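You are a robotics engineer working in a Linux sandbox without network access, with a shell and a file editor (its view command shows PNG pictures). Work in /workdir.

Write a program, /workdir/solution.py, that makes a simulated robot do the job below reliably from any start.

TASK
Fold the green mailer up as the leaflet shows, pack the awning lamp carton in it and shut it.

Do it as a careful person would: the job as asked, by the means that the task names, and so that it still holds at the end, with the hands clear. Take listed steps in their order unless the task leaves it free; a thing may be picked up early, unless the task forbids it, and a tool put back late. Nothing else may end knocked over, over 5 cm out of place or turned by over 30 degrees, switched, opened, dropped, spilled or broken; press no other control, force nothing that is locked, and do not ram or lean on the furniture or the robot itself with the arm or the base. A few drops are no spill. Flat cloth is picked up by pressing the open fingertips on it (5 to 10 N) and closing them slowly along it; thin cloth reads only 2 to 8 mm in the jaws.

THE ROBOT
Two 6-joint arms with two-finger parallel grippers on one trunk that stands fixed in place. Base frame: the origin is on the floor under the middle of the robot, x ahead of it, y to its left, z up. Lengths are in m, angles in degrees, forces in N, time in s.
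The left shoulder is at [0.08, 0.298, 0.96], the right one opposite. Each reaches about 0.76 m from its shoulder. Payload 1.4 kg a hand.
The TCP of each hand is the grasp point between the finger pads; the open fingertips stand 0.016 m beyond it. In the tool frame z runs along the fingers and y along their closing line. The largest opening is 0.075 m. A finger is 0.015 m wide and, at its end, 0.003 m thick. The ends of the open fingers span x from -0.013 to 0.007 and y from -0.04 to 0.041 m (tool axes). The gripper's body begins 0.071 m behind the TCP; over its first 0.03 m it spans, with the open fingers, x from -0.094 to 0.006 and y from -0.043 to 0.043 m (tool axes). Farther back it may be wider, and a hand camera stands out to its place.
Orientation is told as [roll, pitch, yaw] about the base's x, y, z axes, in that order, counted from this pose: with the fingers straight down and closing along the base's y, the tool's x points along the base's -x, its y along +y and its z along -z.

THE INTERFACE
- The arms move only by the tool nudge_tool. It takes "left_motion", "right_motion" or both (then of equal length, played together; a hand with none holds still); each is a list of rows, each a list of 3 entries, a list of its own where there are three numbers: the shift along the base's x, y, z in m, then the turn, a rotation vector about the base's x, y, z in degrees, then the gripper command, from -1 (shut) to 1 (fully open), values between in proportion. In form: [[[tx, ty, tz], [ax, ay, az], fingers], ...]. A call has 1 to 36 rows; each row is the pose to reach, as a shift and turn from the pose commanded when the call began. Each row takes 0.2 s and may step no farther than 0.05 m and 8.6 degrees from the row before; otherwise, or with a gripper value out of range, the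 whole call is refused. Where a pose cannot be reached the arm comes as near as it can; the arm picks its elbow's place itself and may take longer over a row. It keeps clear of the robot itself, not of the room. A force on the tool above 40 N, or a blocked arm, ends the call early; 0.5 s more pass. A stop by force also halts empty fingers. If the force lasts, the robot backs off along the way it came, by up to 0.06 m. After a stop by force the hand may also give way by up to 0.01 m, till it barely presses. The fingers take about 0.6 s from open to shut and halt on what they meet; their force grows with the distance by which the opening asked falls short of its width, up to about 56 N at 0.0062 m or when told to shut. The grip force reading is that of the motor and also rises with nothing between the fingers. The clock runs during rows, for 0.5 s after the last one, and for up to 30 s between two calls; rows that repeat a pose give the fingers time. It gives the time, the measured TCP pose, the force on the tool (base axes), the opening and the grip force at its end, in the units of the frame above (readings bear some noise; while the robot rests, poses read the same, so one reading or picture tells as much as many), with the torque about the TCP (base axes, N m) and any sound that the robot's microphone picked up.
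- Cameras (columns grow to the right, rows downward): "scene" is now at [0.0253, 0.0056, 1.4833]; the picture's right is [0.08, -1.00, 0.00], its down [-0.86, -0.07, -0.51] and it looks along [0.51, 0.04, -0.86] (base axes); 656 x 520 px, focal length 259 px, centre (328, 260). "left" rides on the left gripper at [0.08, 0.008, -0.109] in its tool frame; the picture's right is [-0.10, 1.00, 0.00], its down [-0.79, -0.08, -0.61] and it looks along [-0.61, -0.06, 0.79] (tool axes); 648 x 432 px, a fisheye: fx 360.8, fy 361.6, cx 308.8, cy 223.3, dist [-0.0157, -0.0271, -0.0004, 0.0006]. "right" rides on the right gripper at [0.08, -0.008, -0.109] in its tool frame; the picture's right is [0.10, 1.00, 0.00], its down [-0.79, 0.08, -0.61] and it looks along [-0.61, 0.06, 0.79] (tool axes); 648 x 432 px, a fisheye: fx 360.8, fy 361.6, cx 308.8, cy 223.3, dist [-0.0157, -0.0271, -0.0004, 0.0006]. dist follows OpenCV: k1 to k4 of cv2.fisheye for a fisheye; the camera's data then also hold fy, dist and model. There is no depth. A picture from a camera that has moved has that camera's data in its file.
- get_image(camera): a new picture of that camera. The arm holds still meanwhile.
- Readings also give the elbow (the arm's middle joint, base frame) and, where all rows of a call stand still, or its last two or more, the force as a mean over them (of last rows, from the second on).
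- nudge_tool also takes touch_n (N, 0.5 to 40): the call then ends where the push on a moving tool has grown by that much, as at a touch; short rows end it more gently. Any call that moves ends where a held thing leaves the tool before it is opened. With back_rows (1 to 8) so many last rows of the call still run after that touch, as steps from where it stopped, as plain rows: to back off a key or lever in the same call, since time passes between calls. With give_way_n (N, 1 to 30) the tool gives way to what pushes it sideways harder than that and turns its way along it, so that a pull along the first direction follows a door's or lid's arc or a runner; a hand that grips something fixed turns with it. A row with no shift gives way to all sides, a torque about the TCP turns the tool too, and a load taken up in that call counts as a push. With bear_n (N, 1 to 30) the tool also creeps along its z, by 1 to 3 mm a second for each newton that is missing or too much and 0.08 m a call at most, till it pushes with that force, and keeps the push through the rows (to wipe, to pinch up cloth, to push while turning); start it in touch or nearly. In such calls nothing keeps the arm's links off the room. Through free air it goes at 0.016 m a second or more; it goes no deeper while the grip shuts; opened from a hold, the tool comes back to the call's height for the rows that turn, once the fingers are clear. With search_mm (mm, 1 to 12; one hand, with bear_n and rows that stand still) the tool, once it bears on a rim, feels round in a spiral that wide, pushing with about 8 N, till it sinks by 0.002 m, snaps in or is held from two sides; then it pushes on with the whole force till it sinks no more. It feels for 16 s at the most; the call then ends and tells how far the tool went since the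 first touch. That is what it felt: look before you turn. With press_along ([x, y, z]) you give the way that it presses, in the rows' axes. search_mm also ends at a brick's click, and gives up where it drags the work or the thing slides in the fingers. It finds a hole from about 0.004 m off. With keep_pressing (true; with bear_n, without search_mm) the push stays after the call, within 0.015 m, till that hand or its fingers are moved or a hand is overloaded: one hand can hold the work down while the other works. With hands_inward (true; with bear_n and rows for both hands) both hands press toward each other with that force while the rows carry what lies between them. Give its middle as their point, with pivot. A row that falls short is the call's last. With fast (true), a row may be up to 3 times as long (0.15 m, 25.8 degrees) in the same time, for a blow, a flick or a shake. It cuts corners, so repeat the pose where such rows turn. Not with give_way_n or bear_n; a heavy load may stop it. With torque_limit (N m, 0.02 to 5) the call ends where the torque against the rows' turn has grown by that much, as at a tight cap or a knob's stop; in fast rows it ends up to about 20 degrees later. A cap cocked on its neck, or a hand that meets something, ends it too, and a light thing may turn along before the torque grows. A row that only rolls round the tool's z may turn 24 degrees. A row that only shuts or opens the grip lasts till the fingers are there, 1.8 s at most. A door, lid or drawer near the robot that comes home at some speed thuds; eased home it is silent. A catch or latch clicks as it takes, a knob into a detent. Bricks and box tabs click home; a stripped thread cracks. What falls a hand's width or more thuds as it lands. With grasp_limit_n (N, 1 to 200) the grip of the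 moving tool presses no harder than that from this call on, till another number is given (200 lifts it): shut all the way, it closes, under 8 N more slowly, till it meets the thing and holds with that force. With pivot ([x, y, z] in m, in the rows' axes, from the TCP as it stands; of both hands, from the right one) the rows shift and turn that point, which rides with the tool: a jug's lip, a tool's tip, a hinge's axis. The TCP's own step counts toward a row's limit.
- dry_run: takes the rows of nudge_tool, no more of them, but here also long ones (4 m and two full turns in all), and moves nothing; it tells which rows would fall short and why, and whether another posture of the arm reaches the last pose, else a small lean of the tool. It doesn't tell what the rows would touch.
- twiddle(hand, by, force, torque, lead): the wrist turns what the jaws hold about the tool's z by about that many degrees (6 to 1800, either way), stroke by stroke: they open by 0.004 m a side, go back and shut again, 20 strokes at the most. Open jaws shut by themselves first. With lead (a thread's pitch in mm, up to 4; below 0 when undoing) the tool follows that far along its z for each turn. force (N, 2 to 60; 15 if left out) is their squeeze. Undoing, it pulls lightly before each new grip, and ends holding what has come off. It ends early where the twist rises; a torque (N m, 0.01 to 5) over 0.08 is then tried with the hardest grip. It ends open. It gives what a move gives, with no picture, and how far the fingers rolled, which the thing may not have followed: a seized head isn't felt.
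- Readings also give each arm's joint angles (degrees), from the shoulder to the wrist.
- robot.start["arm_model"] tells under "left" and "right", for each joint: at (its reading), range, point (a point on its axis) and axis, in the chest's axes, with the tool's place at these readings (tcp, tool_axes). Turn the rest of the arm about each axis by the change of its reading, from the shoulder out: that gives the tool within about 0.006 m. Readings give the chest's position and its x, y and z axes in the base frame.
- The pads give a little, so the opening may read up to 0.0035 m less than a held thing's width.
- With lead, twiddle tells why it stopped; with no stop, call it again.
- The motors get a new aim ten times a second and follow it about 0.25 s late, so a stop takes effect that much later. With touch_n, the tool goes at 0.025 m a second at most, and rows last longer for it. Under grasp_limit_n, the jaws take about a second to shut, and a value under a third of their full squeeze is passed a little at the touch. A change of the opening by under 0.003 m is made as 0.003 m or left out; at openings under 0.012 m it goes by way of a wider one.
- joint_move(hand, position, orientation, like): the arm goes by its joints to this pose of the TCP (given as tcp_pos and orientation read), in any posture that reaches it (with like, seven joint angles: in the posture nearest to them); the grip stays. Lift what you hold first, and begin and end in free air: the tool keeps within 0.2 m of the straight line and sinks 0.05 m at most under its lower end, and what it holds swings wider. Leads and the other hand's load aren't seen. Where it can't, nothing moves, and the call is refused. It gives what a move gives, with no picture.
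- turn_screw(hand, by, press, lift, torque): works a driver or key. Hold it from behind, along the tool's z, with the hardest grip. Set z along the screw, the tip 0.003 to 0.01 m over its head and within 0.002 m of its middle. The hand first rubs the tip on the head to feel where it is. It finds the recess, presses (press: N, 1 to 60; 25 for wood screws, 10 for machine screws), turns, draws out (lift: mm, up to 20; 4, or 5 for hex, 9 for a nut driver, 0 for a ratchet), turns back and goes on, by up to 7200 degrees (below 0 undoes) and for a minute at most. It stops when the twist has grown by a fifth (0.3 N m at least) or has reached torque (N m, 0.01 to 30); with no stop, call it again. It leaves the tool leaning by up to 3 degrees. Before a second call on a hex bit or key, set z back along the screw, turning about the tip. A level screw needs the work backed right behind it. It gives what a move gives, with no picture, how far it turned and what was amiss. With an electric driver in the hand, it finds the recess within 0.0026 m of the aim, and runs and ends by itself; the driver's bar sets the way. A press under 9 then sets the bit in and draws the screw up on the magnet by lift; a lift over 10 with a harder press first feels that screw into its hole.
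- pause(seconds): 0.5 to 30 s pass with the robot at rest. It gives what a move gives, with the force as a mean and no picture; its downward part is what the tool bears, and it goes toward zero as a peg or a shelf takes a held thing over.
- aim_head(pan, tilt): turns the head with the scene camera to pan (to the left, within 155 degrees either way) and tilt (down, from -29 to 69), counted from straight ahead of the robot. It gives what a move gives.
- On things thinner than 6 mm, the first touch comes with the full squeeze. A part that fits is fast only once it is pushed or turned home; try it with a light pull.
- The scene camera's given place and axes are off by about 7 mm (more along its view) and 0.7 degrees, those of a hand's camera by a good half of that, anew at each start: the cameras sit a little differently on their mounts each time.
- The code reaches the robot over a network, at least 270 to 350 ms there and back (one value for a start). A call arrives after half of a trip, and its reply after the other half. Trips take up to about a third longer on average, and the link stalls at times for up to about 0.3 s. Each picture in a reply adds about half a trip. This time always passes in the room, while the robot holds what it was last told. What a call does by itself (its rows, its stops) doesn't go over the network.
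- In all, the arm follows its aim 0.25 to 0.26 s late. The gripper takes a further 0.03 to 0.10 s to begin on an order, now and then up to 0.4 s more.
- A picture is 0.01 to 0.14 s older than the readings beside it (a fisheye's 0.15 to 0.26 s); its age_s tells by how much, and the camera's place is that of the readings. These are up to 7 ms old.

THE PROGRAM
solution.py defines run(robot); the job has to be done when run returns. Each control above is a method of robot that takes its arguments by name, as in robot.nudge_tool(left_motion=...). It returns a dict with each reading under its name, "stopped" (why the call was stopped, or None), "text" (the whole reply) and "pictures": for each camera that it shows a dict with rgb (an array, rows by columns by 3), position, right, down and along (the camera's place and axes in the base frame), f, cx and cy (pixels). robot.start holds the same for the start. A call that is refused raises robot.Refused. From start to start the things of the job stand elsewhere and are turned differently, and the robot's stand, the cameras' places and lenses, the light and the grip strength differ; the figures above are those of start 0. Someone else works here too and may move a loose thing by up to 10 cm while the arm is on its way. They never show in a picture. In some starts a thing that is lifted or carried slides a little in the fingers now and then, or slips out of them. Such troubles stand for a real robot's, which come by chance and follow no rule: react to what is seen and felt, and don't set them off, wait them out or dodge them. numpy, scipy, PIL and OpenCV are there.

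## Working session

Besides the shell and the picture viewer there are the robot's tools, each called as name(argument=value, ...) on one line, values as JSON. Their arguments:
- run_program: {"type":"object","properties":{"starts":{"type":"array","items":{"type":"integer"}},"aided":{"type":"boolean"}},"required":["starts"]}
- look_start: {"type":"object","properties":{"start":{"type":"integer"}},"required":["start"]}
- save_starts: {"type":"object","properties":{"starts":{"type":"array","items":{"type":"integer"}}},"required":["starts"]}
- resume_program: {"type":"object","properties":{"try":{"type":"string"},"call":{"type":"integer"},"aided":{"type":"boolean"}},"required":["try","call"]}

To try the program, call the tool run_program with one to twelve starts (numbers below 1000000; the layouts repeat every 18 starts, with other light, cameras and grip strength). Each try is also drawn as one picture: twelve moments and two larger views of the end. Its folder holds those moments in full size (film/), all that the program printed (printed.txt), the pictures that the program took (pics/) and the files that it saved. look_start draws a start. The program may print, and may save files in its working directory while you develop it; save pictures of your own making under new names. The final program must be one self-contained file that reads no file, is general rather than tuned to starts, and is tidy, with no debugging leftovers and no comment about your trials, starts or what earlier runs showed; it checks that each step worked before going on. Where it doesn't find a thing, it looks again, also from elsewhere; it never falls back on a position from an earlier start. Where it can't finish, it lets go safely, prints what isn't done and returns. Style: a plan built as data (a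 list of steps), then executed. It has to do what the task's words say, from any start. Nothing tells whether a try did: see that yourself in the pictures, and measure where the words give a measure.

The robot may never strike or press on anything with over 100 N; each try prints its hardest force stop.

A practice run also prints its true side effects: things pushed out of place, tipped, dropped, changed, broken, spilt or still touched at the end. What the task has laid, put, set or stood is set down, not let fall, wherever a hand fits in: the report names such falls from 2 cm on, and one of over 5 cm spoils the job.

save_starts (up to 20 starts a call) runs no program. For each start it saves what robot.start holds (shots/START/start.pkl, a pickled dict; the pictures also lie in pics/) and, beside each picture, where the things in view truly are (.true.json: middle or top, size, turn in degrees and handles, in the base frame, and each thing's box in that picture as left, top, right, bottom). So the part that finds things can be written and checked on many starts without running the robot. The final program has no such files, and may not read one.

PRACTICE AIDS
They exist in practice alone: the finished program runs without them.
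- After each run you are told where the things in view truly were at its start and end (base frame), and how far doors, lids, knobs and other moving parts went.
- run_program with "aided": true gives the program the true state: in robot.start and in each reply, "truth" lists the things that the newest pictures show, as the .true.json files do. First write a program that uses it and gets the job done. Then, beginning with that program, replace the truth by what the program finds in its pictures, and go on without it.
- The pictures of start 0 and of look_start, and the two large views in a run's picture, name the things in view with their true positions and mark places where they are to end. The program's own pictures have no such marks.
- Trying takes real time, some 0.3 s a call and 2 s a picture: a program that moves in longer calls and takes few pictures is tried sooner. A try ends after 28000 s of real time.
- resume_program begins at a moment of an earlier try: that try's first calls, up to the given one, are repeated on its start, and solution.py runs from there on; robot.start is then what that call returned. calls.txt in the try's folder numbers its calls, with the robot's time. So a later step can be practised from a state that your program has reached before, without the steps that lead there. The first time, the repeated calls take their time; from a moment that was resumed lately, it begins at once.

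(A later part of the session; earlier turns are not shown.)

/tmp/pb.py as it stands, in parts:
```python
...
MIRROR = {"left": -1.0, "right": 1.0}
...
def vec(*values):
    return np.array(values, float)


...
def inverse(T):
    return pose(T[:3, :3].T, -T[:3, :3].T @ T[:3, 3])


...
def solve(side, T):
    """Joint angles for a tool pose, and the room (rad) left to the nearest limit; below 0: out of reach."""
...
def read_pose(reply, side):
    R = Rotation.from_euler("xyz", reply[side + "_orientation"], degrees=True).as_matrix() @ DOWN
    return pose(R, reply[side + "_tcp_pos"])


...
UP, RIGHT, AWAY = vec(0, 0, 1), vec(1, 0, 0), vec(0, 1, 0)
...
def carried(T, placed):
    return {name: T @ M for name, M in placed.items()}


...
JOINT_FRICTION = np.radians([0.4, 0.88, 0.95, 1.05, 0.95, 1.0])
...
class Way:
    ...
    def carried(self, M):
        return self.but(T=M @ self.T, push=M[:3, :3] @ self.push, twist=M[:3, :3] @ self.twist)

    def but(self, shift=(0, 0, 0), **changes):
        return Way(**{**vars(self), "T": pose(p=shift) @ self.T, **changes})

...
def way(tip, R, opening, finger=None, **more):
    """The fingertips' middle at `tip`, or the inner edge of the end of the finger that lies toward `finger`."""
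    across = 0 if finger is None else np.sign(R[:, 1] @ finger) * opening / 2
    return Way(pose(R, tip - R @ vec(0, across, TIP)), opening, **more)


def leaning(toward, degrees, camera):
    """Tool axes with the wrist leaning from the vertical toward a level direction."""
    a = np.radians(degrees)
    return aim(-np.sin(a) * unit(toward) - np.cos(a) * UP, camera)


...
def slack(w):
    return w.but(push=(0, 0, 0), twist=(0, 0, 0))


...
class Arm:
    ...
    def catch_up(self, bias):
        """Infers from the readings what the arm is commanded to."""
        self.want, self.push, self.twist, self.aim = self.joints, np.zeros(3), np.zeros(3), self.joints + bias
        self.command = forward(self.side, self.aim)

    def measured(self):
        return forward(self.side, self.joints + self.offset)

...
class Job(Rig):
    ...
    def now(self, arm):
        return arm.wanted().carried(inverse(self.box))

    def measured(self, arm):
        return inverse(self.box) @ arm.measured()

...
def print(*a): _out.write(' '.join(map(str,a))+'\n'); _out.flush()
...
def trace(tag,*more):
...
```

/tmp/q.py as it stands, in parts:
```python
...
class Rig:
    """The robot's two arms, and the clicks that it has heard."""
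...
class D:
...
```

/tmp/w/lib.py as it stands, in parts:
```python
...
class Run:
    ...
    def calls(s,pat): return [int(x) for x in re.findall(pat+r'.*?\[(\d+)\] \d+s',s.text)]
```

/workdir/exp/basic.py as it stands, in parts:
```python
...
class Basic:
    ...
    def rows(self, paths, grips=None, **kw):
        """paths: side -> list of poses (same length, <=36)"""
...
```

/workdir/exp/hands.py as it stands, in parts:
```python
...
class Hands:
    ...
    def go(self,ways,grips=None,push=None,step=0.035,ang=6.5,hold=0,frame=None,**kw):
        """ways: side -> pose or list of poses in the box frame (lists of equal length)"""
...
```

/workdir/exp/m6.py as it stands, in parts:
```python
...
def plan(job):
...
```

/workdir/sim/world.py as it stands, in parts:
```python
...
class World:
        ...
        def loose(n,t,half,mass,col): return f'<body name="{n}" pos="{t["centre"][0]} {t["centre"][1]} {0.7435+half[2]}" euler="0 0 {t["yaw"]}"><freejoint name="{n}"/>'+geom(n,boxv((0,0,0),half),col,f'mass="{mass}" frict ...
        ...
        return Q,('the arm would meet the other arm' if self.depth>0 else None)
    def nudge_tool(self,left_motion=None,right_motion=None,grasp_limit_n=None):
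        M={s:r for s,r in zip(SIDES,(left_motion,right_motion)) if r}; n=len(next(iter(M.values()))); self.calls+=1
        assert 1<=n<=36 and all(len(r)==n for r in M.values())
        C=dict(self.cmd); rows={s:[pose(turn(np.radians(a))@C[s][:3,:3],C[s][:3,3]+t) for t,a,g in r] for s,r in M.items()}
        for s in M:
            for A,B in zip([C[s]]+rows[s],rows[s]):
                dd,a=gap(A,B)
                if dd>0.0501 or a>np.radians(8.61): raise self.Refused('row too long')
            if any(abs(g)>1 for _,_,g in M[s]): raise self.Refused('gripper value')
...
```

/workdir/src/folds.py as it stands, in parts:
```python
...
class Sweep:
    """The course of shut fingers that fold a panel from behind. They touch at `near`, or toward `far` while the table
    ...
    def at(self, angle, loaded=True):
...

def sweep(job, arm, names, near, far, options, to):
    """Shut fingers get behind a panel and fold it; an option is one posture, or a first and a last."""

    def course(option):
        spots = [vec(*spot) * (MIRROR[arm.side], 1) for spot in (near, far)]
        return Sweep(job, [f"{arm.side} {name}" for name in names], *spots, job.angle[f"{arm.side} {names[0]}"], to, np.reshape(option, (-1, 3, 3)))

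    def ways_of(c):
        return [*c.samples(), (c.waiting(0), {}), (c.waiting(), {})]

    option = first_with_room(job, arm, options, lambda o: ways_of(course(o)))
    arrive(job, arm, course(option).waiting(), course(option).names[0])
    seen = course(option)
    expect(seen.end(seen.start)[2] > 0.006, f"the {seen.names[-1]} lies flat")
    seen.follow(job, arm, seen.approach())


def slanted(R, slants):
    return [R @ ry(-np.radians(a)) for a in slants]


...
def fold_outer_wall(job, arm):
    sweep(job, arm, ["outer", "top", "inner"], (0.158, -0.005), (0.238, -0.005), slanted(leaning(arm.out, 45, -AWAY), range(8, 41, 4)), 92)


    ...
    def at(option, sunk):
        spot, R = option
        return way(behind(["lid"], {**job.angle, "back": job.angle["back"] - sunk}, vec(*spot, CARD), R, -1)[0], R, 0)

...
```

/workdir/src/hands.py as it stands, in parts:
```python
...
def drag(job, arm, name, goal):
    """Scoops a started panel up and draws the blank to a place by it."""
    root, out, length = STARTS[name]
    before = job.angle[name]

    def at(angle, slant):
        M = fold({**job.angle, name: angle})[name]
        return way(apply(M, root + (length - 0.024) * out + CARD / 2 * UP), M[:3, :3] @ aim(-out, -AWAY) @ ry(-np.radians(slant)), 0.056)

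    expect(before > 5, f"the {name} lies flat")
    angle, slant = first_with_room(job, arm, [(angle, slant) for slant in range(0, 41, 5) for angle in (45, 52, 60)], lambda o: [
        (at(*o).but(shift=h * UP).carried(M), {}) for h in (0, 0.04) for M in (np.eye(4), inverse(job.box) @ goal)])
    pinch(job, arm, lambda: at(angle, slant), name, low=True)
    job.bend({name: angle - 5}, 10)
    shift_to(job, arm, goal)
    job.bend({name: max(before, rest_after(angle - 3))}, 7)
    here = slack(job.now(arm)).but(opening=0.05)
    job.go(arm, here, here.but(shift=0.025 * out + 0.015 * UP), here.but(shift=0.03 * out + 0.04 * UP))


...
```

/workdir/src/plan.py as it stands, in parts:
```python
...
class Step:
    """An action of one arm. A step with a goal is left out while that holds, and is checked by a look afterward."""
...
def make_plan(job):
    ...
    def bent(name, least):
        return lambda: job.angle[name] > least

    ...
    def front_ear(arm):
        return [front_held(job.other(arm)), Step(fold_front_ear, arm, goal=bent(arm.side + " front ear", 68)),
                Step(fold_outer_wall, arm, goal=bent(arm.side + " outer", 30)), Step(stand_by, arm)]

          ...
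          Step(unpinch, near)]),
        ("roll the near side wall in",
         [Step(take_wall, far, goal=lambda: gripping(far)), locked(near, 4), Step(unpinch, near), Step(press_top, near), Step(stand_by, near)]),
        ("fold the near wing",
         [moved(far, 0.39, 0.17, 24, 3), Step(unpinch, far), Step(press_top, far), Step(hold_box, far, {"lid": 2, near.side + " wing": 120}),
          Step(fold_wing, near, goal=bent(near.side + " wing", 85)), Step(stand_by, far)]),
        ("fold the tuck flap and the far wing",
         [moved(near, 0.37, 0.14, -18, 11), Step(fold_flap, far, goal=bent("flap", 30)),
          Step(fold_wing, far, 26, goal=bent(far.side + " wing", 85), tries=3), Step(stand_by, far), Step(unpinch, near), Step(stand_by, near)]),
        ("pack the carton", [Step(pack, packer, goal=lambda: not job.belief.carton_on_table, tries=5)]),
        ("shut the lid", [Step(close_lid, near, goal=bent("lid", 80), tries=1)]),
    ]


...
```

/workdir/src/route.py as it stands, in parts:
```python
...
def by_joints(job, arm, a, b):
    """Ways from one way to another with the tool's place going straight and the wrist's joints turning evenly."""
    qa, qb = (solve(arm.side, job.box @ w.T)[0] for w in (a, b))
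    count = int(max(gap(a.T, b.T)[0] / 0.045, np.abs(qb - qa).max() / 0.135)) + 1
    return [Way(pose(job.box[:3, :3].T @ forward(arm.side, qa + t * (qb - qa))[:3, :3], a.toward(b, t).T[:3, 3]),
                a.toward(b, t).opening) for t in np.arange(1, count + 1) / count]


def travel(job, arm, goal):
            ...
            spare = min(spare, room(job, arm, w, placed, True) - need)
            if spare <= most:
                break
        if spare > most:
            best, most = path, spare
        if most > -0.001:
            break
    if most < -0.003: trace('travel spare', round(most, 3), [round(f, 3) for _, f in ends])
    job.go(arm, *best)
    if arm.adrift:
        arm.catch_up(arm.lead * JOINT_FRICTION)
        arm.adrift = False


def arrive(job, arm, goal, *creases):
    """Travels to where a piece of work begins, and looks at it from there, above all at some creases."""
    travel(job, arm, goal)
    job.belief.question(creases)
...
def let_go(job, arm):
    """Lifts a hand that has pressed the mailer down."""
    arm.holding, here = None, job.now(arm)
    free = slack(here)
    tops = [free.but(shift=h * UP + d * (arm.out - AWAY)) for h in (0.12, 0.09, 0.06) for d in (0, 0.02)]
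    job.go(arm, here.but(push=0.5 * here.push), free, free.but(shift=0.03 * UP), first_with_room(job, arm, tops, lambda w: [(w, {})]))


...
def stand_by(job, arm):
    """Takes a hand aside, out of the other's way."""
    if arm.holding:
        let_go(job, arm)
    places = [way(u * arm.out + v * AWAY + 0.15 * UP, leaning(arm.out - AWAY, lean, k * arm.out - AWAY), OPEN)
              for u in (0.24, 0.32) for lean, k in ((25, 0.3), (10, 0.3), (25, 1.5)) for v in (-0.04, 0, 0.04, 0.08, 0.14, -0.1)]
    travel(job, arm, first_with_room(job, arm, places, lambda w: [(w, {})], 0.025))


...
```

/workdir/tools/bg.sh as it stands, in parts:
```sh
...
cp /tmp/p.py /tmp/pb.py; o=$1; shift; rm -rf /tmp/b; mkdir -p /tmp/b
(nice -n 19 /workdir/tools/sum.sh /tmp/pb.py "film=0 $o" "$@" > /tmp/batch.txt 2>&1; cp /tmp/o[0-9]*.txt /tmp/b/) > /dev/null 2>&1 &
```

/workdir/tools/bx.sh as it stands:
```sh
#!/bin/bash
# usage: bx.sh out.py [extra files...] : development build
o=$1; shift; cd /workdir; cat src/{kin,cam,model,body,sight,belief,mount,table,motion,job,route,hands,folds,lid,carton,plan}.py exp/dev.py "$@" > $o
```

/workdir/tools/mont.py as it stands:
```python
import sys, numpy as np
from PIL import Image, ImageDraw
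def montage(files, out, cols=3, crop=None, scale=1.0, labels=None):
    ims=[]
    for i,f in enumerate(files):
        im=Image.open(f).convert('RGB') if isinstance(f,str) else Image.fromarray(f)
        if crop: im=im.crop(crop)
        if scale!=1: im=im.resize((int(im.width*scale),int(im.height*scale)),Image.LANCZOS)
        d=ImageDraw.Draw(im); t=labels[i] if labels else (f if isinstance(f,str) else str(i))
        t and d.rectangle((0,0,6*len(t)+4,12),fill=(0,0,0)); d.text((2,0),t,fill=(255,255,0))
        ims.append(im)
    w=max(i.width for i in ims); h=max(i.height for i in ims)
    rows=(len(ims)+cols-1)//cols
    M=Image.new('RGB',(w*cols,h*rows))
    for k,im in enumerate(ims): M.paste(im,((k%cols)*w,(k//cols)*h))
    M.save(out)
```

```bash
cd /workdir; cat > /tmp/w/dev2.py <<'E'
exec(open('/tmp/w/lib.py').read())
for n,cs,s in (('141',(294,295,298,299),'left'),('129',(349,388,395,466),'left'),('131',(212,302,350),'left'),('130',(445,),'right')):
  R=Run('043_start'+n)
  for c in cs:
    e=R.log[c]
    if e['name']!='nudge_tool': continue
    q=solve(s,read_pose(e['r'],s))[0]
    print(n,c,len(e['kw'].get(s+'_motion',[])),np.degrees(e['want'][s][0]).round(),np.degrees(q-e['want'][s][0]).round(1),e['r'][s+'_wrist_force'],e['r'][s+'_opening'],[l[:100] for l in e['r']['text'].split('\n') if 'short' in l])
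E
python3 /tmp/w/dev2.py; sed -n 1,60p src/sight.py | grep -n "class View" -A28
```

```text
141 295 18 [ -3.  63. -55.  -6.   2.  -9.] [-0.  -1.2  0.6 -6.1 -0.2  0.2] [-11.8, -0.6, -2.9] 0.036 []
141 298 4 [ -3.  61. -35. -24.   2. -10.] [-0.   0.8 -0.6  1.  -0.2 -0.3] [3.0, -1.1, 0.5] 0.036 []
141 299 3 [ -3.  61. -35. -24.   2. -10.] [ 0.   0.8  0.4 -0.4  0.  -0.4] [4.3, -0.1, 1.9] 0.0021 []
129 349 19 [ 41.  46.   2. -33.  57.  35.] [ 0.9  1.7 -0.7  3.7 -1.8  3.3] [-0.3, 0.4, 1.0] 0.075 []
129 388 25 [ 40.  56.  -5. -13.  64. -49.] [ 0.9  2.5 -0.4  2.1  0.   4. ] [1.5, 0.5, 1.1] 0.075 []
129 395 12 [ 37.  41.  23. -35.  67. -53.] [ 1.2  2.7 -0.7  2.1  1.   4.1] [-0.5, -4.7, 1.9] 0.075 []
129 466 17 [-28.  19. -13. -23.  16.  82.] [-0.9 -1.9  4.7 -2.7 -2.3 -1.3] [-5.1, 3.7, -3.2] 0.0451 []
131 212 6 [-13.  33.  -4. -40.  24.  21.] [ 0.6 -0.3 -0.1 -3.8  1.4 -0.2] [0.4, 0.0, -1.3] 0.0 []
131 302 20 [ 38.  72. -48.  -2.  56.  46.] [ 0.4 -1.4  1.6 -4.   0.6 -1.7] [-5.6, -6.0, 0.2] 0.075 []
131 350 11 [ 38.  41.  23. -34.  69. -54.] [-0.4 -1.4 -1.4 -1.7 -1.1 -3.9] [-2.0, -3.6, 1.3] 0.075 []
130 445 16 [ 32.  58. -35. -43. -41. -18.] [ 0.1 -3.2  4.4 -2.9  1.6  0.1] [-7.5, -4.1, -0.4] 0.0 []
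```

```bash
cd /workdir; cat > /tmp/e.py <<'E'
import sys; sys.path.insert(0,'/workdir/tools'); from ed import sub
sub('src/route.py',
('''    job.go(arm, *best)
    if arm.adrift:
        arm.catch_up(arm.lead * JOINT_FRICTION)
        arm.adrift = False
''','''    job.go(arm, *best)
    astray = np.abs(arm.joints - arm.want).max() > np.radians(7)
    if astray or arm.adrift:
        arm.catch_up(arm.lead * JOINT_FRICTION)
        arm.adrift = False
    if astray:
        trace('astray')
        job.go(arm, *by_joints(job, arm, job.now(arm), goal))
'''))
sub('src/hands.py',
('''    """Takes a hand aside, out of the other's way."""
    if arm.holding:
        let_go(job, arm)
''','''    """Takes a hand aside, out of the other's way."""
'''),
('''        (at(*o).but(shift=h * UP).carried(M), {}) for h in (0, 0.04) for M in (np.eye(4), inverse(job.box) @ goal)])''',
 '''        (at(*o).but(shift=d * (out + 1.3 * UP)).carried(M), {}) for d in (0, 0.03) for M in (np.eye(4), inverse(job.box) @ goal)])'''),
('''    here = slack(job.now(arm)).but(opening=0.05)
    job.go(arm, here, here.but(shift=0.025 * out + 0.015 * UP), here.but(shift=0.03 * out + 0.04 * UP))
''','''    loose = slack(job.now(arm)).but(T=job.measured(arm), opening=0.05)
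    job.go(arm, loose, loose.but(shift=0.025 * out + 0.015 * UP), loose.but(shift=0.03 * out + 0.04 * UP))
'''))
sub('src/folds.py',
('''def sweep(job, arm, names, near, far, options, to):''','''def sweep(job, arm, names, near, far, options, to, wedge=0):'''),
('''        spots = [vec(*spot) * (MIRROR[arm.side], 1) for spot in (near, far)]
        return Sweep(job, [f"{arm.side} {name}" for name in names], *spots, job.angle[f"{arm.side} {names[0]}"], to, np.reshape(option, (-1, 3, 3)))
''','''        spots, panels = [vec(*spot) * (MIRROR[arm.side], 1) for spot in (near, far)], [f"{arm.side} {name}" for name in names]
        return Sweep(job, panels, *spots, job.angle[panels[0]], to, np.reshape(option, (-1, 3, 3)), wedge + job.attempt)
'''),
('''    sweep(job, arm, ["outer", "top", "inner"], (0.158, -0.005), (0.238, -0.005), slanted(leaning(arm.out, 45, -AWAY), range(8, 41, 4)), 92)''',
 '''    postures = slanted(leaning(arm.out, 45, -AWAY), range(8, 41, 4))
    sweep(job, arm, ["outer", "top", "inner"], (0.158, -0.005), (0.238, -0.005), postures, 92, 1)'''))
sub('src/plan.py',
('''Step(fold_outer_wall, arm, goal=bent(arm.side + " outer", 30)), Step(stand_by, arm)]''','''Step(fold_outer_wall, arm, goal=bent(arm.side + " outer", 30), tries=3), Step(stand_by, arm)]'''),
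('''goal=bent(far.side + " wing", 85), tries=3)''','''goal=bent(far.side + " wing", 85), tries=4)'''))
E
python3 /tmp/e.py; grep -n "holding" src/*.py | grep -v "def holding" | cut -c1-170; cat tools/bg.sh tools/sum.sh
```

```text
src/folds.py:207:    course, press = best_of([(course_of(u, lean, *slants), holding(job, helper, vec(s * (u - 0.008), 0.026, 0), posture, 21, -0.15 * AWAY))
src/folds.py:279:    arm.keep_holding()
src/folds.py:293:        arm.keep_holding()
src/folds.py:366:    arm.keep_holding()
src/hands.py:19:    arm.keep_holding()
src/hands.py:32:    hold_down(job, arm, [holding(job, arm, u * arm.out + v * AWAY, posture, 14) for posture in postures], {})
src/hands.py:37:    hold_down(job, arm, [holding(job, arm, 0.015 * arm.out + v * AWAY, p, 16) for v in (-0.018, -0.01, -0.002) for p in postures], later)
src/hands.py:163:    arm.keep_holding()
src/hands.py:197:    arm.holding = None
src/hands.py:201:    arm.keep_holding()
src/job.py:54:        canvases, held = list(map(Canvas, views)), any(arm.holding for arm in self.arms.values())
src/motion.py:70:        self.offset, self.holding, self.load = np.zeros(6), None, None
src/motion.py:95:    def keep_holding(self):
src/motion.py:96:        self.holding = self.want, self.push, self.twist
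src/motion.py:136:            if arm not in busy and arm.holding and not arm.push.any():
src/motion.py:137:                want, push, twist = arm.holding
src/plan.py:92:        return Step(move_box, arm, T, press, goal=lambda: lies_at(T)() and arm.holding)
src/plan.py:109:        return Step(hold_front, arm, goal=lambda: arm.holding and gripping(arm))
src/route.py:63:    if arm.holding:
src/route.py:117:    arm.holding, here = None, job.now(arm)
src/route.py:124:    arm.holding, held = None, job.now(arm)
src/route.py:133:    if arm.holding:
src/route.py:142:    arm.holding = None
#!/bin/bash
# usage: bg.sh "opts" starts... : own-sim batch in the background -> /tmp/batch.txt, logs /tmp/b/
cp /tmp/p.py /tmp/pb.py; o=$1; shift; rm -rf /tmp/b; mkdir -p /tmp/b
(nice -n 19 /workdir/tools/sum.sh /tmp/pb.py "film=0 $o" "$@" > /tmp/batch.txt 2>&1; cp /tmp/o[0-9]*.txt /tmp/b/) > /dev/null 2>&1 &
#!/bin/bash
# usage: sum.sh prog "opts" starts... : one line per start
p=$1; o=$2; shift; shift; export OMP_NUM_THREADS=1 OPENBLAS_NUM_THREADS=1; echo "$@" | tr ' ' '\n' | xargs -P2 -I{} sh -c "python3 /workdir/sim/run.py $p {} $o > /tmp/o{}.txt 2>&1"
for s in "$@"; do python3 /workdir/tools/one.py $s /tmp/o$s.txt; doneTraceback (most recent call last):
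  File "/tmp/e.py", line 16, in <module>
    sub('src/hands.py',
    ~~~^^^^^^^^^^^^^^^^
    ('''    """Takes a hand aside, out of the other's way."""
    ^^^^^^^^^^^^^^^^^^^^^^^^^^^^^^^^^^^^^^^^^^^^^^^^^^^^^^^^^
    ...<9 lines>...
        job.go(arm, loose, loose.but(shift=0.025 * out + 0.015 * UP), loose.but(shift=0.03 * out + 0.04 * UP))
        ^^^^^^^^^^^^^^^^^^^^^^^^^^^^^^^^^^^^^^^^^^^^^^^^^^^^^^^^^^^^^^^^^^^^^^^^^^^^^^^^^^^^^^^^^^^^^^^^^^^^^^
    '''))
    ^^^^^
  File "/workdir/tools/ed.py", line 4, in sub
    assert s.count(a)==1,(f,a,s.count(a))
           ^^^^^^^^^^^^^
AssertionError: ('src/hands.py', '    """Takes a hand aside, out of the other\'s way."""\n    if arm.holding:\n        let_go(job, arm)\n', 0)
```

```bash
cd /workdir; python3 - <<'E'
s=open('/tmp/e.py').read()
a=s.index("sub('src/route.py'"); b=s.index("sub('src/hands.py'")
s=s[:a]+s[b:]
s=s.replace("""sub('src/hands.py',
('''    \"\"\"Takes a hand aside, out of the other's way.\"\"\"
    if arm.holding:
        let_go(job, arm)
''','''    \"\"\"Takes a hand aside, out of the other's way.\"\"\"
'''),
""","""sub('src/route.py',
('''    \"\"\"Takes a hand aside, out of the other's way.\"\"\"
    if arm.holding:
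        let_go(job, arm)
''','''    \"\"\"Takes a hand aside, out of the other's way.\"\"\"
'''))
sub('src/hands.py',
""")
open('/tmp/e.py','w').write(s)
E
python3 /tmp/e.py; tools/bx.sh /tmp/p.py; time tools/sum.sh /tmp/p.py "film=0 recover=3" 1 11
```

```text
1 FAIL lid=-10 flap=58 LW=103 RW=98 carton [471,-28,16] -131 1130s | drag: the mailer has slipped from the jaws | fold the tuck flap and the far wing: fold_wing has not worked | fold the tuck flap and the far wing: fold_wing has not worked | fold the tuck flap and the far wing: fold_wing has not worked (+1)
11 OK lid=92 flap=88 LW=98 RW=102 carton [5,-5,19] -16 967s | stand_back: the left hand was stopped | stand_back: the left hand was stopped | roll the far side wall in: stand_back has not worked | fold_wing: the right wing has slipped (+1)
real	5m42.755s
user	9m54.863s
sys	0m9.132s
```

```bash
cd /workdir; awk '/STAGE 8/,/STAGE 9/' /tmp/o11.txt | cut -c1-220 | head -40; awk '/STAGE 11/,/STAGE 12/' /tmp/o1.txt | cut -c1-220 | head -30;  awk '/STAGE 4/,/STAGE 5/' /tmp/o1.txt | cut -c1-220 | head -20
```

```text
STAGE 8 roll the far side wall in
== stand_back l [286] 522s @402,172,-90  LBE=91 LO=35 LT=15 LI=26
    look 287 l [235,139,235,139,242,142] box[4,-2]-0 carton[-3,-5]-0 l[0,1,-2] LBE:86/90 LO:44/37 LT:1/15 RT:1/15 RI:36/26 
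  pinched [291] 531s @405,175,-89 l[-107,72,51]w2 r[52,-73,40]w2 back=38 LFE=92 LBE=88 RFE=88 RT=15
   TEXT 292 stopped in row 2 (left hand): 40 N, lag 0.001 L back ear|L1:84 front|R4:52 front|R1:51 L back ear|L4:46 front|R2:7 W[61.9 -1.1  5.9  0.2 14.7  0.2]
stand_back: the left hand was stopped
      option 4 -0.002
    look 294 l [268,125,255,125,255,125] box[2,-1]-1 carton[-3,-3]-0 l[1,1,-3] LO:39/35 LT:1/13 LI:30/24 RT:1/15 RI:35/25 
== stand_back l [296] 537s @404,175,-90  back=41 LI=24 RI=25
    look 297 l [268,150,253,150] box[3,-1]-1 carton[-3,-3]-0 l[1,1,-2] LT:2/13 LI:30/24 RT:1/15 RI:34/25 
  pinched [301] 544s @405,174,-90 l[-108,73,50]w2 r[53,-73,40]w2 
   TEXT 302 stopped in row 5 (left hand): 42 N, lag 0.007 L back ear|L1:82 front|R1:70 front|R4:47 L back ear|L4:42 floor|table:4 W[36.7 -0.7  5.   0.1  9.5 -0.1]
stand_back: the left hand was stopped
      option 4 -0.002
    look 304 l [280,140,279,138,279,138] box[2,-3]-1 carton[-3,-2]-0 l[1,1,-2] front:74/82 LT:2/13 LI:31/24 RFE:90/86 RT:1/15 RI:32/25 
roll the far side wall in: stand_back has not worked
  RECOVER [306] 550s @407,171,-89 l[-111,61,119]w18 r[54,-75,40]w2 
    look 308  [313,313] box[3,-1]-1 carton[-3,-2]+0  front:73/81 LFE:98/91 LT:2/13 LI:32/24 RFE:78/86 RT:1/15 RI:33/25 
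    look 311 lr [580,353,375,567,377,401,567,377,401] box[3,-1]-1 carton[-2,0]-0 l[1,2,0] r[-1,2,0] LT:2/13 LI:32/24 RT:1/15 RI:33/25 
== hold_front r [314] 562s @404,173,-89  
    look 316 r [310,153,310,152] box[2,-1]-1 carton[-3,2]-0 r[0,1,0] LFE:97/91 LT:2/13 LI:33/24 RT:1/15 RI:33/25 
  pinched [320] 573s @407,173,-90 r[35,-74,41]w2 front=78
  holds [321] 575s @405,173,-90 r[35,-74,40]w2 
    look 321 r [294,99,299,100] box[2,-1]-1 carton[-3,2]+0 r[0,1,-1] LFE:97/91 LT:2/13 LI:34/24 RFE:82/86 RBE:81/87 RT:1/15 RI:33/25 
== stand_back l [323] 575s @405,173,-90  
    look 325 l [258,145] box[3,-1]-1 carton[-3,1]-0 l[1,0,0] LFE:97/91 LT:2/13 LI:34/24 RBE:82/86 RT:1/14 RI:32/25 
  pinched [329] 585s @401,172,-91 l[-108,75,49]w2 r[35,-72,40]w2 front=81 back=38
  stands (90, np.float64(84.84757350691343), 44) [330] 590s @398,176,-90 l[-107,35,35]w2 r[35,-72,38]w2 back=92 LO=10
== set_front r [330] 590s @398,176,-90  
  upright 6.3 [331] 591s @399,177,-90 l[-107,34,35]w2 r[36,-68,38]w2 front=87
  upright 1.2 [332] 592s @399,177,-90 l[-107,34,35]w2 r[37,-68,38]w2 LO=13 RO=31
  let go [333] 594s @398,177,-91 l[-107,34,35]w2 r[60,-64,114]w30 front=82 RO=34
== lock_wall r [333] 594s @398,177,-91  
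    look 334 r [424,196,451,202] box[5,0]-0 carton[-1,-4]-1 r[-2,0,0] front:72/82 LFE:97/91 LT:2/13 LI:34/24 RFE:82/86 RBE:82/89 RT:1/13 RI:34/25 
  back set 91.9 87.6 [337] 602s @391,178,-93 l[-107,36,37]w2 r[256,9,76]w75 back=87 lid=3 LO=26
    look 337 r [467,185,466,189] box[5,0]-1 carton[-3,-2]-1 r[-2,3,0] front:73/81 LFE:97/91 LT:2/13 LI:34/24 RT:1/13 RI:35/25 
  over [340] 608s @389,182,-93 l[-106,36,37]w2 r[88,-10,66]w50 RFE=91 RO=90 RT=32 RI=50
  half [341] 611s @389,181,-93 l[-105,36,37]w2 r[93,-10,30]w37 flap=2 RT=56 RI=89
   TEXT 343 click, click
  squeezed [343] 628s @389,179,-93 l[-106,36,36]w2 r[105,-11,17]w9 RT=90
STAGE 11 fold the tuck flap and the far wing
== move_box r [349] 676s @395,-148,-114  
    look 352 r [450,245] box[3,-4]+0 carton[2,-1]+1 r[-1,2,-2]  
  pinched [356] 690s @392,-147,-116 r[53,-67,43]w2 
    look 359 r [357,150] box[-1,-4]-1 carton[-3,-3]+2 r[-1,1,-1] RW:100/104 
  dragged [361] 695s @368,-137,-72 r[53,-67,42]w2 lid=0
    look 362 r [375,157,376,156] box[-1,-4]-1 carton[-3,-4]+1 r[-1,1,-1] RW:100/104 
== fold_flap l [364] 698s @368,-137,-72  
    look 366 l [369,245] box[-1,-4]-1 carton[-5,-4]+2 l[1,-2,-1]  
  pinched [370] 707s @372,-142,-73 l[-67,79,247]w2 r[53,-67,42]w2 lid=-4 flap=9 LW=-0 RW=102
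  folded (-30, 55, 1) [371] 712s @380,-142,-71 l[-67,87,180]w2 r[47,-67,44]w2 back=84 lid=-26 flap=116
  let go [373] 717s @385,-143,-73 l[-117,40,269]w30 r[49,-68,43]w2 back=89 lid=-14 flap=62
    look 373 l [358,337,358,338,358,338] box[-1,-4]-0 carton[-1,-3]+0 l[4,3,-3] LW:3/-1 RW:99/103 
== fold_wing l [375] 717s @385,-143,-72  
    look 376 l [416,232,415,235,415,235] box[-1,-3]-0 carton[-1,-3]+1 l[1,1,-2] RW:97/103 
  turned (80, 1, 8) [379] 728s @387,-148,-72 tilt(3, 3) l[-96,57,143]w46 r[49,-68,43]w2 lid=0 LW=92
  squeezed [380] 732s @389,-154,-74 l[-84,66,138]w4 r[48,-68,44]w2 LW=176
    look 383 l [421,269,411,249,403,231] box[-1,-4]-0 carton[-2,-2]-0 l[2,0,-2] flap:45/61 LW:78/105 RW:98/102 
== fold_wing l [385] 747s @387,-158,-73  lid=-12 LW=105
    look 386 l [405,211,410,226,402,209] box[0,-4]-0 carton[0,1]+0 l[2,0,-1] flap:45/61 LW:78/105 
  turned (80, 1, 15) [389] 754s @387,-159,-73 l[-87,54,144]w47 r[47,-68,43]w2 lid=-6
  squeezed [390] 758s @389,-159,-73 l[-70,67,143]w4 r[46,-68,43]w2 lid=0 flap=56 LW=177
    look 393 l [394,236,390,223,394,219] box[0,-4]-0 carton[-2,0]+0 l[1,1,-2] flap:43/58 LW:78/106 RW:97/102 
== fold_wing l [395] 773s @392,-157,-72 tilt(1, 1)  lid=-11 LW=106
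    look 396 l [394,222,402,232,393,219] box[0,-4]-0 carton[-2,1]-0 l[2,1,-1] flap:43/58 LW:78/106 RW:97/102 
  turned (80, 1, 15) [399] 780s @392,-155,-72 tilt(1, 2) l[-85,53,144]w47 r[46,-69,43]w2 lid=-7
  squeezed [400] 784s @390,-157,-73 l[-68,65,142]w4 r[46,-68,43]w2 lid=-1 LW=177
    look 403 l [394,237,394,225] box[0,-4]-0 carton[-2,0]-0 l[2,0,-2] flap:44/60 LW:78/106 RW:97/102 
== fold_wing l [405] 799s @390,-156,-73  lid=-12 flap=60 LW=106
    look 406 l [395,227,395,227] box[0,-4]-0 carton[-1,1]+1 l[2,1,-1] flap:44/60 LW:78/106 RW:97/102 
STAGE 4 draw the blank to the work place
== drag r right inner [168] 297s @392,-152,-94  
    look 169 r [401,265] box[0,-4]-0 carton[1,0]+0 r[-1,0,0]  
  pinched [173] 306s @392,-154,-94 r[193,-4,23]w2 RT=12 RI=38
    look 174 r [411,239,410,238,410,238] box[0,-4]-0 carton[2,-2]+0 r[0,0,0] RT:0/13 RI:49/39 
  dragged [176] 307s @430,-164,-89 r[193,-4,22]w2 
    look 177 r [437,231] box[0,-3]-0 carton[3,0]-1 r[0,0,-1] RT:0/5 RI:28/23 
STAGE 5 raise the front wall
```

```bash
cd /workdir; cat src/belief.py
```

```text
# The places of the unknowns: the mailer's and the carton's poses, the error of the head's camera, each arm's steady
# joint errors and those that pass with its posture, and the crease angles.
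MAILER_AT, CARTON_AT, HEAD_AT = np.arange(3), np.arange(3, 6), np.arange(6, 12)
JOINTS_AT = {side: 12 + 12 * k + np.arange(12).reshape(2, 6) for k, side in enumerate(SIDES)}
CREASE_AT = {name: 36 + k for k, name in enumerate(CREASES)}
STEADY_ERROR, PASSING_ERROR = np.radians([1.5, 1.5, 1.5, 3, 3, 3.5]), np.radians([0.3, 0.4, 0.4, 0.7, 0.7, 0.7])
MOVED_BY = np.array([[name in lineage(face) for name in CREASES] for face in MAILER.names])


def spins(points, axes):
    """Turns about axes through points, as twists."""
    return np.hstack([axes, np.cross(points, axes)])


def slides(directions):
    return np.hstack([0 * directions, directions])


class Belief:
    """What is believed about the things and the robot's errors. A Kalman filter fits it to the edges in the pictures."""

    def __init__(self):
        self.x = np.zeros(36 + len(CREASES))
        self.P = np.diag(np.r_[[1e-3] * 6, 0.007, 0.007, 0.012, [0.014] * 3, np.tile(np.r_[STEADY_ERROR, PASSING_ERROR], 2), [0.01] * len(CREASES)] ** 2)
        self.carton_on_table, self.postures, self.ranges, self.unbent, self.fixed = False, {}, {}, {}, set()

    def mailer(self):
        return place_at(*self.x[:2], np.degrees(self.x[2]))

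    def carton(self):
        return place_at(*self.x[3:5], np.degrees(self.x[5])) @ CARTON_LYING

    def angles(self):
        return {name: np.degrees(self.x[k]) for name, k in CREASE_AT.items()}

    def offset(self, side):
        return self.x[JOINTS_AT[side]].sum(0)

    def doubt(self, at, spread):
        self.P[at, at] += np.square(spread)

    def put(self, at, T, spread=0.01):
        """The mailer or the carton is expected at a pose."""
        self.x[at] = *T[:2, 3], np.radians(bearing(T))
        self.doubt(at, spread * vec(1, 1, 7))
        self.carton_on_table |= at is CARTON_AT

    def bend(self, name, angle, spread, surely):
        """A crease is expected at an angle, but may have stayed anywhere on its way there."""
        before = self.ranges.get(name, self.angles()[name] + vec(-8, 8))
        self.unbent[name] = np.radians(angle) if surely else self.unbent.get(name, self.x[CREASE_AT[name]])
        self.ranges[name] = min(*before, angle - 2 * spread), max(*before, angle + 2 * spread)
        self.x[CREASE_AT[name]] = np.radians(angle)
        self.doubt(CREASE_AT[name], np.radians(spread))

    def take_back(self):
        """The creases that were to be bent since the last look are more likely to have stayed."""
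        for name in self.ranges.keys() & self.unbent.keys():
            self.x[CREASE_AT[name]] = self.unbent[name]

    def question(self, names, spread=48):
        """Some creases may stand quite otherwise than believed."""
        for name in set(names) - self.fixed:
            angle = self.angles()[name]
            self.ranges[name] = angle - spread, angle + spread

    def fix(self, name, angle):
        """A crease is held at an angle by the other panels."""
        k = CREASE_AT[name]
        self.x[k], self.P[k], self.P[:, k], self.P[k, k] = np.radians(angle), 0, 0, 1e-5
        self.fixed.add(name)
        self.ranges.pop(name, None)

    def loosen(self):
        """Allows for what a touch may have done since the last look."""
        self.doubt(MAILER_AT, (0.005, 0.005, 0.025))
        self.doubt(CARTON_AT, (0.003, 0.003, 0.03))
        for name, k in CREASE_AT.items():
            self.doubt(k, np.radians(1.8 if self.raised(name) and "top" not in name else 0.2))

    def raised(self, name):
        """Whether a crease, or the one that it hangs on, is bent and free."""
        angles = self.angles()
        return max(abs(angles[name]), abs(angles.get(PANELS[name][0], 0))) > 4 and name not in self.fixed

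    def repose(self, side, joints):
        """The passing errors fade as an arm changes its posture."""
        kept, at = np.exp(-np.linalg.norm(joints - self.postures.get(side, joints)) / 0.7), JOINTS_AT[side][1]
        self.postures[side] = joints
        self.x[at] *= kept
        self.P[at] *= kept
        self.P[:, at] *= kept
        self.doubt(at, PASSING_ERROR * np.sqrt(1.05 - kept ** 2))

    def set_camera(self, view):
        """Puts a view's camera where it is believed to be; gives the unknowns that move it, and their twists."""
        if view.side is None:
            view.T = view.read @ nudged(self.x[HEAD_AT])
            return HEAD_AT, np.vstack([slides(view.T[:3, :3].T), spins(view.T[:3, 3], view.T[:3, :3].T)])
        tool, points, axes = chain(view.side, view.joints + self.offset(view.side))
        view.T = tool @ view.mount
        return JOINTS_AT[view.side].ravel(), np.tile(spins(points, axes), (2, 1))

    def things(self):
        """Each shape with its placed faces, the unknowns that move it, their twists, and which of them move each face."""
        def on_table(T):
            return np.vstack([slides(np.eye(3)[:2]), spins(T[:3, 3], UP)])

        placed = carried(self.mailer(), fold(self.angles()))
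        hinges = [spins(apply(placed[name], (*PANELS[name][1], CARD / 2)), placed[name][:3, :2] @ PANELS[name][2]) for name in CREASES]
        yield (MAILER, placed, [*MAILER_AT, *CREASE_AT.values()], np.vstack([on_table(self.mailer()), hinges]),
               np.hstack([np.ones((len(placed), 3)), MOVED_BY]))
        if self.carton_on_table:
            yield CARTON, carried(self.carton(), CARTON_FACES), CARTON_AT, on_table(self.carton()), np.ones((6, 3))

    def edges(self, view, shrink, cuts):
        """The edges found in a picture: how the unknowns move them, how far off they lie, their noise and their reach."""
        camera_at, camera_twists = self.set_camera(view)
        found = []
        for shape, placed, at, twists, moved in self.things():
            faces, points, pixels, normal = rim_points(view, shape, placed, cuts)
            slope = np.column_stack([np.sum((view.project(points + 1e-4 * d) - pixels) * normal, 1) / 1e-4 for d in np.eye(3)])
            wrench, J = np.hstack([np.cross(points, slope), slope]), np.zeros((len(points), len(self.x)))
            J[:, at], J[:, camera_at] = wrench @ twists.T * moved[faces], -wrench @ camera_twists.T
            noise = np.hypot(0.5, 0.0007 * np.linalg.norm(slope, axis=1))
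            reach = np.maximum(2 * noise + 1.5, shrink * np.minimum(2.5 * np.sqrt(np.sum(J @ self.P * J, 1)), 60))
            offset = find_edges(view.colours.edges[shape], pixels, normal, reach) if len(points) else noise
            found.append([column[~np.isnan(offset)] for column in (J, offset, noise, reach)])
        return map(np.concatenate, zip(*found))

    def absorb(self, view):
        """Fits the unknowns to a picture, looking for the edges ever nearer; gives the number of edge points that agree."""
        prior, weighing = self.x, np.linalg.inv(self.P)
        for shrink in (1, 0.7, 0.4, 0.2, 0.1, 0):
            J, offset, noise, reach = self.edges(view, shrink, view.side is not None and shrink < 0.5)
            step = np.zeros(len(prior))
            for width in (1, 0.6, 0.4):
                width = np.maximum(width * reach, 2 * noise)
                weight = 0.15 / np.hypot(noise, 0.15 * width) ** 2 / (1 + ((offset - J @ step) / width) ** 2) ** 2
                known = weighing + J.T @ (J * weight[:, None])
                step = np.linalg.solve(known, J.T @ (weight * offset) + weighing @ (prior - self.x))
            self.x = self.x + step
        self.P = np.linalg.inv(known)
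        self.set_camera(view)
        return int(np.sum(np.abs(offset - J @ step) < 2 * noise))

    def scan(self, canvases, expected):
        """Tries the creases that are raised or in question at other angles; gives those that fit better there."""
        angles, jumps = self.angles(), {}
        for name in (name for name in CREASES if (name in self.ranges or self.raised(name)) and "top" not in name):
            mean, spread = expected[name]
            trials = np.r_[angles[name], np.arange(*self.ranges.get(name, (mean - 24, mean + 25)), 4)]
            placed, moving = carried(self.mailer(), fold(angles)), [face for face in PANELS if name in lineage(face)]
            point, axis = crease(name, angles)
            turns = [self.mailer() @ about(point, axis, a - angles[name]) @ inverse(self.mailer()) for a in trials]
            rings = np.vstack([apply(placed[face], MAILER.rings[face]) for face in moving])
            scores = np.array([5e3 * min(apply(T, rings)[:, 2].min() - TABLE + 0.004, 0) for T in turns])
            scores -= np.minimum(((trials - mean) / (spread + 3)) ** 2 / 2, 3 if name in self.ranges else 9)
            scores += sum(canvas.scores(placed, moving, turns) for canvas in canvases)
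            if abs(trials[scores.argmax()] - angles[name]) > 4 and scores.max() > scores[0] + 1:
                angles[name] = jumps[name] = trials[scores.argmax()]
        return jumps

    def fit(self, canvases):
        """Fits the unknowns to some pictures, anew where a crease turns out to stand otherwise. Gives how well they then fit."""
        x, P = self.x.copy(), self.P.copy()
        expected = {name: np.degrees([x[k], np.sqrt(P[k, k])]) for name, k in CREASE_AT.items()}
        for scans_left in (2, 1, 0):
            self.x, self.P = x.copy(), P.copy()
            for canvas in canvases:
                self.absorb(canvas.view)
            for canvas in canvases:
                self.set_camera(canvas.view)
            jumps = self.scan(canvases, expected) if scans_left else {}
            for name, angle in jumps.items():
                k = CREASE_AT[name]
                x[k], P[k], P[:, k], P[k, k] = np.radians(angle), 0, 0, np.radians(3.5) ** 2
            if not jumps:
                break
        self.ranges, self.unbent = {}, {}
        return sum(canvas.scores(carried(self.mailer(), fold(self.angles())), PANELS, [np.eye(4)])[0] for canvas in canvases)
```

```bash
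cd /workdir; python3 sim/run.py /tmp/p.py 11 frm=8 upto=9 recover=0 contacts=1 2>&1 | cut -c1-250 | head -14; grep -n "40 N\|def wrench\|W\[" sim/*.py | head
```

```text
      plan left right 0.5 [(0.295, 0.17, -90), (0.41, 0.17, -90)]
STAGE 8 roll the far side wall in
== stand_back l [286] 524s @402,172,-90  front=82 back=39 lid=-5 flap=3 LFE=95 LBE=91 LO=35 LT=15 LI=26 RFE=90 RBE=88 RO=34 RT=16 RI=26
       front|R1:56.4 front|R4:55.5 floor|table:5.2
    look 287 l [241,140,236,137] box[4,-2]-0 carton[-2,-8]-1 l[0,2,-2] front:87/82 LBE:86/91 LO:45/35 LT:2/15 RT:1/16 RI:39/26 
  pinched [291] 532s @402,174,-90 l[-106,74,53]w2 r[55,-70,40]w2 back=43 LFE=92 LBE=88 RFE=88
       L back ear|L4:70.6 front|R1:61.5 L back ear|L1:41.1 floor|table:39.8 front|R4:37.1
   TEXT 292 stopped in row 6 (left hand): 39 N, lag 0.008 L back ear|L4:77 front|R4:66 front|R1:44 L back ear|L1:41 floor|table:8 W[37.  -0.9  5.7  0.1  9.5  0.3]
stand_back: the left hand was stopped
      option 4 -0.005
    look 294 l [259,132,279,132,279,132] box[3,-2]-0 carton[-2,-6]-0 l[1,2,-2] front:74/80 LO:41/36 LT:2/13 LW:-6/-1 RFE:91/86 RT:0/15 RI:36/25 
== stand_back l [296] 538s @405,174,-89  back=39 LI=24
       front|R4:67.4 front|R1:60.8
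    look 297 l [269,148,270,148,270,148] box[3,-2]-1 carton[-3,-4]-0 l[1,1,-2] front:73/79 LT:2/13 LI:28/24 LW:-6/-1 RFE:91/86 RT:0/15 RI:35/25 
sim/world.py:100:    def wrench(self,s): q=self.q(s); J=jacobian(s,q); return -np.linalg.solve(J@J.T+1e-5*np.eye(6),J@(KP*(self.aim[s]-q)))
sim/world.py:120:            r.update({s+'_tcp_pos':T[:3,3].round(4).tolist(),s+'_orientation':Rotation.from_matrix(T[:3,:3]@DOWN).as_euler('xyz',degrees=True).round(1).tolist(),s+'_wrist_force':W[:3].round(1).tolist(),s+'_moment':W[3:].round(2).tolist(),
```

```bash
cd /workdir; cat > /tmp/x.py <<'E'
_tr=trace
def trace(tag,*m):
    _tr(tag,*m)
    if tag in('pinched','stands','=='): print('      q',{s[0]:(np.degrees(a.joints).round().tolist(),np.degrees(a.want).round().tolist(),np.degrees(a.offset).round().tolist()) for s,a in D.job.arms.items() if s=='left'})
_send=Rig.send
def send(self,rows,grip=None):
    if len(rows)>18 and D.calls>290:
        for r in rows[:10:2]:
            for a,x in r.items(): print('   row',np.degrees(solve(a.side,x.T)[0]).round(),np.degrees(x.bias).round())
    _send(self,rows,grip)
Rig.send=send
E
tools/bx.sh /tmp/q.py /tmp/x.py;  python3 sim/run.py /tmp/q.py 11 frm=8 upto=9 recover=0 film=0 2>&1 | cut -c1-200 | head -18; grep -n "FOREARM_BEND" src/kin.py | head -3
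```

```text
      plan left right 0.5 [(0.295, 0.17, -90), (0.41, 0.17, -90)]
STAGE 8 roll the far side wall in
== stand_back l [286] 524s @402,172,-90  front=82 back=39 lid=-5 flap=3 LFE=95 LBE=91 LO=35 LT=15 LI=26 RFE=90 RBE=88 RO=34 RT=16 RI=26
      q {'l': ([35.0, 42.0, -12.0, -7.0, 40.0, 44.0], [35.0, 42.0, -12.0, -7.0, 40.0, 44.0], [-1.0, -0.0, -0.0, 0.0, 2.0, -6.0])}
    look 287 l [241,140,236,137] box[4,-2]-0 carton[-2,-8]-1 l[0,2,-2] front:87/82 LBE:86/91 LO:45/35 LT:2/15 RT:1/16 RI:39/26 
  pinched [291] 532s @402,174,-90 l[-106,74,53]w2 r[55,-70,40]w2 back=43 LFE=92 LBE=88 RFE=88
      q {'l': ([-1.0, 60.0, -34.0, -18.0, 0.0, 5.0], [-1.0, 60.0, -34.0, -17.0, 1.0, 6.0], [-1.0, 0.0, -0.0, 0.0, 2.0, -6.0])}
   row [ -2.  55. -26. -24.   0.   5.] [-0. -1.  1. -1. -1. -1.]
   row [ -2.  49. -14. -35.  -0.   5.] [-0. -0.  1. -2. -1. -1.]
   row [ -2.  43.  -3. -44.  -1.   5.] [-0.  0.  1. -2. -2. -1.]
   row [ -2.  37.   7. -53.  -1.   5.] [-0.  0.  2. -2. -2. -1.]
   row [ -2.  32.  16. -62.  -1.   6.] [-0.  0.  2. -1. -2. -1.]
   TEXT 292 stopped in row 6 (left hand): 39 N, lag 0.008 L back ear|L4:77 front|R4:66 front|R1:44 L back ear|L1:41 floor|table:8 W[37.  -0.9  5.7  0.1  9.5  0.3]
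stand_back: the left hand was stopped
      option 4 -0.005
    look 294 l [259,132,279,132,279,132] box[3,-2]-0 carton[-2,-6]-0 l[1,2,-2] front:74/80 LO:41/36 LT:2/13 LW:-6/-1 RFE:91/86 RT:0/15 RI:36/25 
== stand_back l [296] 538s @405,174,-89  back=39 LI=24
      q {'l': ([-2.0, 37.0, -12.0, -30.0, -0.0, 5.0], [-2.0, 37.0, -11.0, -30.0, -0.0, 5.0], [-1.0, 0.0, -0.0, 0.0, 2.0, -5.0])}
14:UPPER_ARM, FOREARM, FOREARM_BEND, WRIST_LINK = 0.264, np.hypot(0.245, 0.06), np.arctan2(0.06, 0.245), 0.074
119:    elbow = bend - np.pi / 2 + FOREARM_BEND
```

```bash
cd /workdir; cat > /tmp/w/dev2.py <<'E'
exec(open('/tmp/w/lib.py').read())
for n in (126,129,130,131,134,135,136,141,143):
  R=Run(f'043_start{n}'); i=R.text.index('STAGE 10'); R.text=R.text[i:]
  o=[]
  for c in R.calls('squeezed'):
    e=R.log[c]; s='left' if 'left_motion' in e['kw'] else 'right'; o.append(round(e['r'][s+'_opening']*1e3,1))
  p=[]
  for c in R.calls('pinched'):
    e=R.log[c]; s='left' if 'left_motion' in e['kw'] else 'right'; p.append(round(e['r'][s+'_opening']*1e3,1))
  print(n,o,p)
E
python3 /tmp/w/dev2.py; grep -n "range\|172" sim/world.py | head
```

```text
126 [6.5, 0.4, 5.8] [2.5, 2.2]
129 [5.3, 0.0, 5.6] [2.2, 2.2]
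130 [6.4, 0.8, 5.7] [2.4, 2.1]
131 [6.6, 0.0, 5.9] [2.6, 2.1]
134 [6.5, 0.3, 6.0] [2.4, 2.0]
135 [5.9, 0.0, 5.6] [2.4, 2.1]
136 [6.1, 0.0, 5.8] [2.4, 2.0]
141 [6.5, 0.0, 5.9] [2.5, 2.1]
143 [5.9, 0.3, 5.9] [2.3, 2.0]
13:    a,b=vec(*a),vec(*b); R=aim(b-a,(0.3,0.9,0.2)); ring=np.array([R@vec(np.cos(t),np.sin(t),0)*r for t in np.arange(n)*2*np.pi/n]); return np.vstack([a+ring,b+ring])
31:            j=f'<joint name="{n}" pos="{S((*pt,CARD/2))}" axis="{S((*ax,0))}" range="{P["neg"]} {P["limit"]}" armature="2e-5" solreflimit="0.005 1" solimpfriction="0.99 0.99 0.001"/>' if parent else '<freejoint name="floor"/>'
38:            F=''.join(f'<body name="{s}F{i}" gravcomp="1"><inertial pos="0 0 0" mass="0.05" diaginertia="2e-5 2e-5 2e-5"/><joint name="{s}F{i}" type="slide" axis="0 {sg} 0" range="-0.002 0.0375" armature="0.3" damping="30"/>'+''.join(g(V*(1,sg,1),A.replace('"0.5"',f'"{P["mu_f"]} 0.003" condim="4"')) for V in FINGER)+'</body>' for i,sg in enumerate((1,-1)))
56:<actuator>{''.join(f'<position joint="{s}J{i}" kp="{KP[i]}"/>' for s in SIDES for i in range(6))}{''.join(f'<position joint="{s}F{i}" kp="18000" forcelimited="true" forcerange="-56 56"/>' for s in SIDES for i in range(2))}</actuator></mujoco>'''
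93:            self.gpos[s]=max(self.gpos[s]+np.clip(want-self.gpos[s],-rate,rate),w-0.0065); d.ctrl[12+2*k:14+2*k]=self.gpos[s]/2; m.actuator_forcerange[12+2*k:14+2*k]=(-min(lim,56),56)
98:        for _ in range(int(round(t/0.02))): self.tick()
148:        for i in range(n):
158:            for k in range(steps+(80 if only and changed else 0)):
183:        if c not in self.rays: h,w=p['rgb'].shape[:2]; self.rays[c]=View(p).rays(np.dstack(np.meshgrid(np.arange(w),np.arange(h)))).astype(np.float32)
187:        coarse=rays[4::8,4::8]; cell=(np.minimum(np.arange(h)//8,coarse.shape[0]-1)[:,None]*coarse.shape[1]+np.minimum(np.arange(w)//8,coarse.shape[1]-1)).ravel(); coarse=coarse.reshape(-1,3)
```

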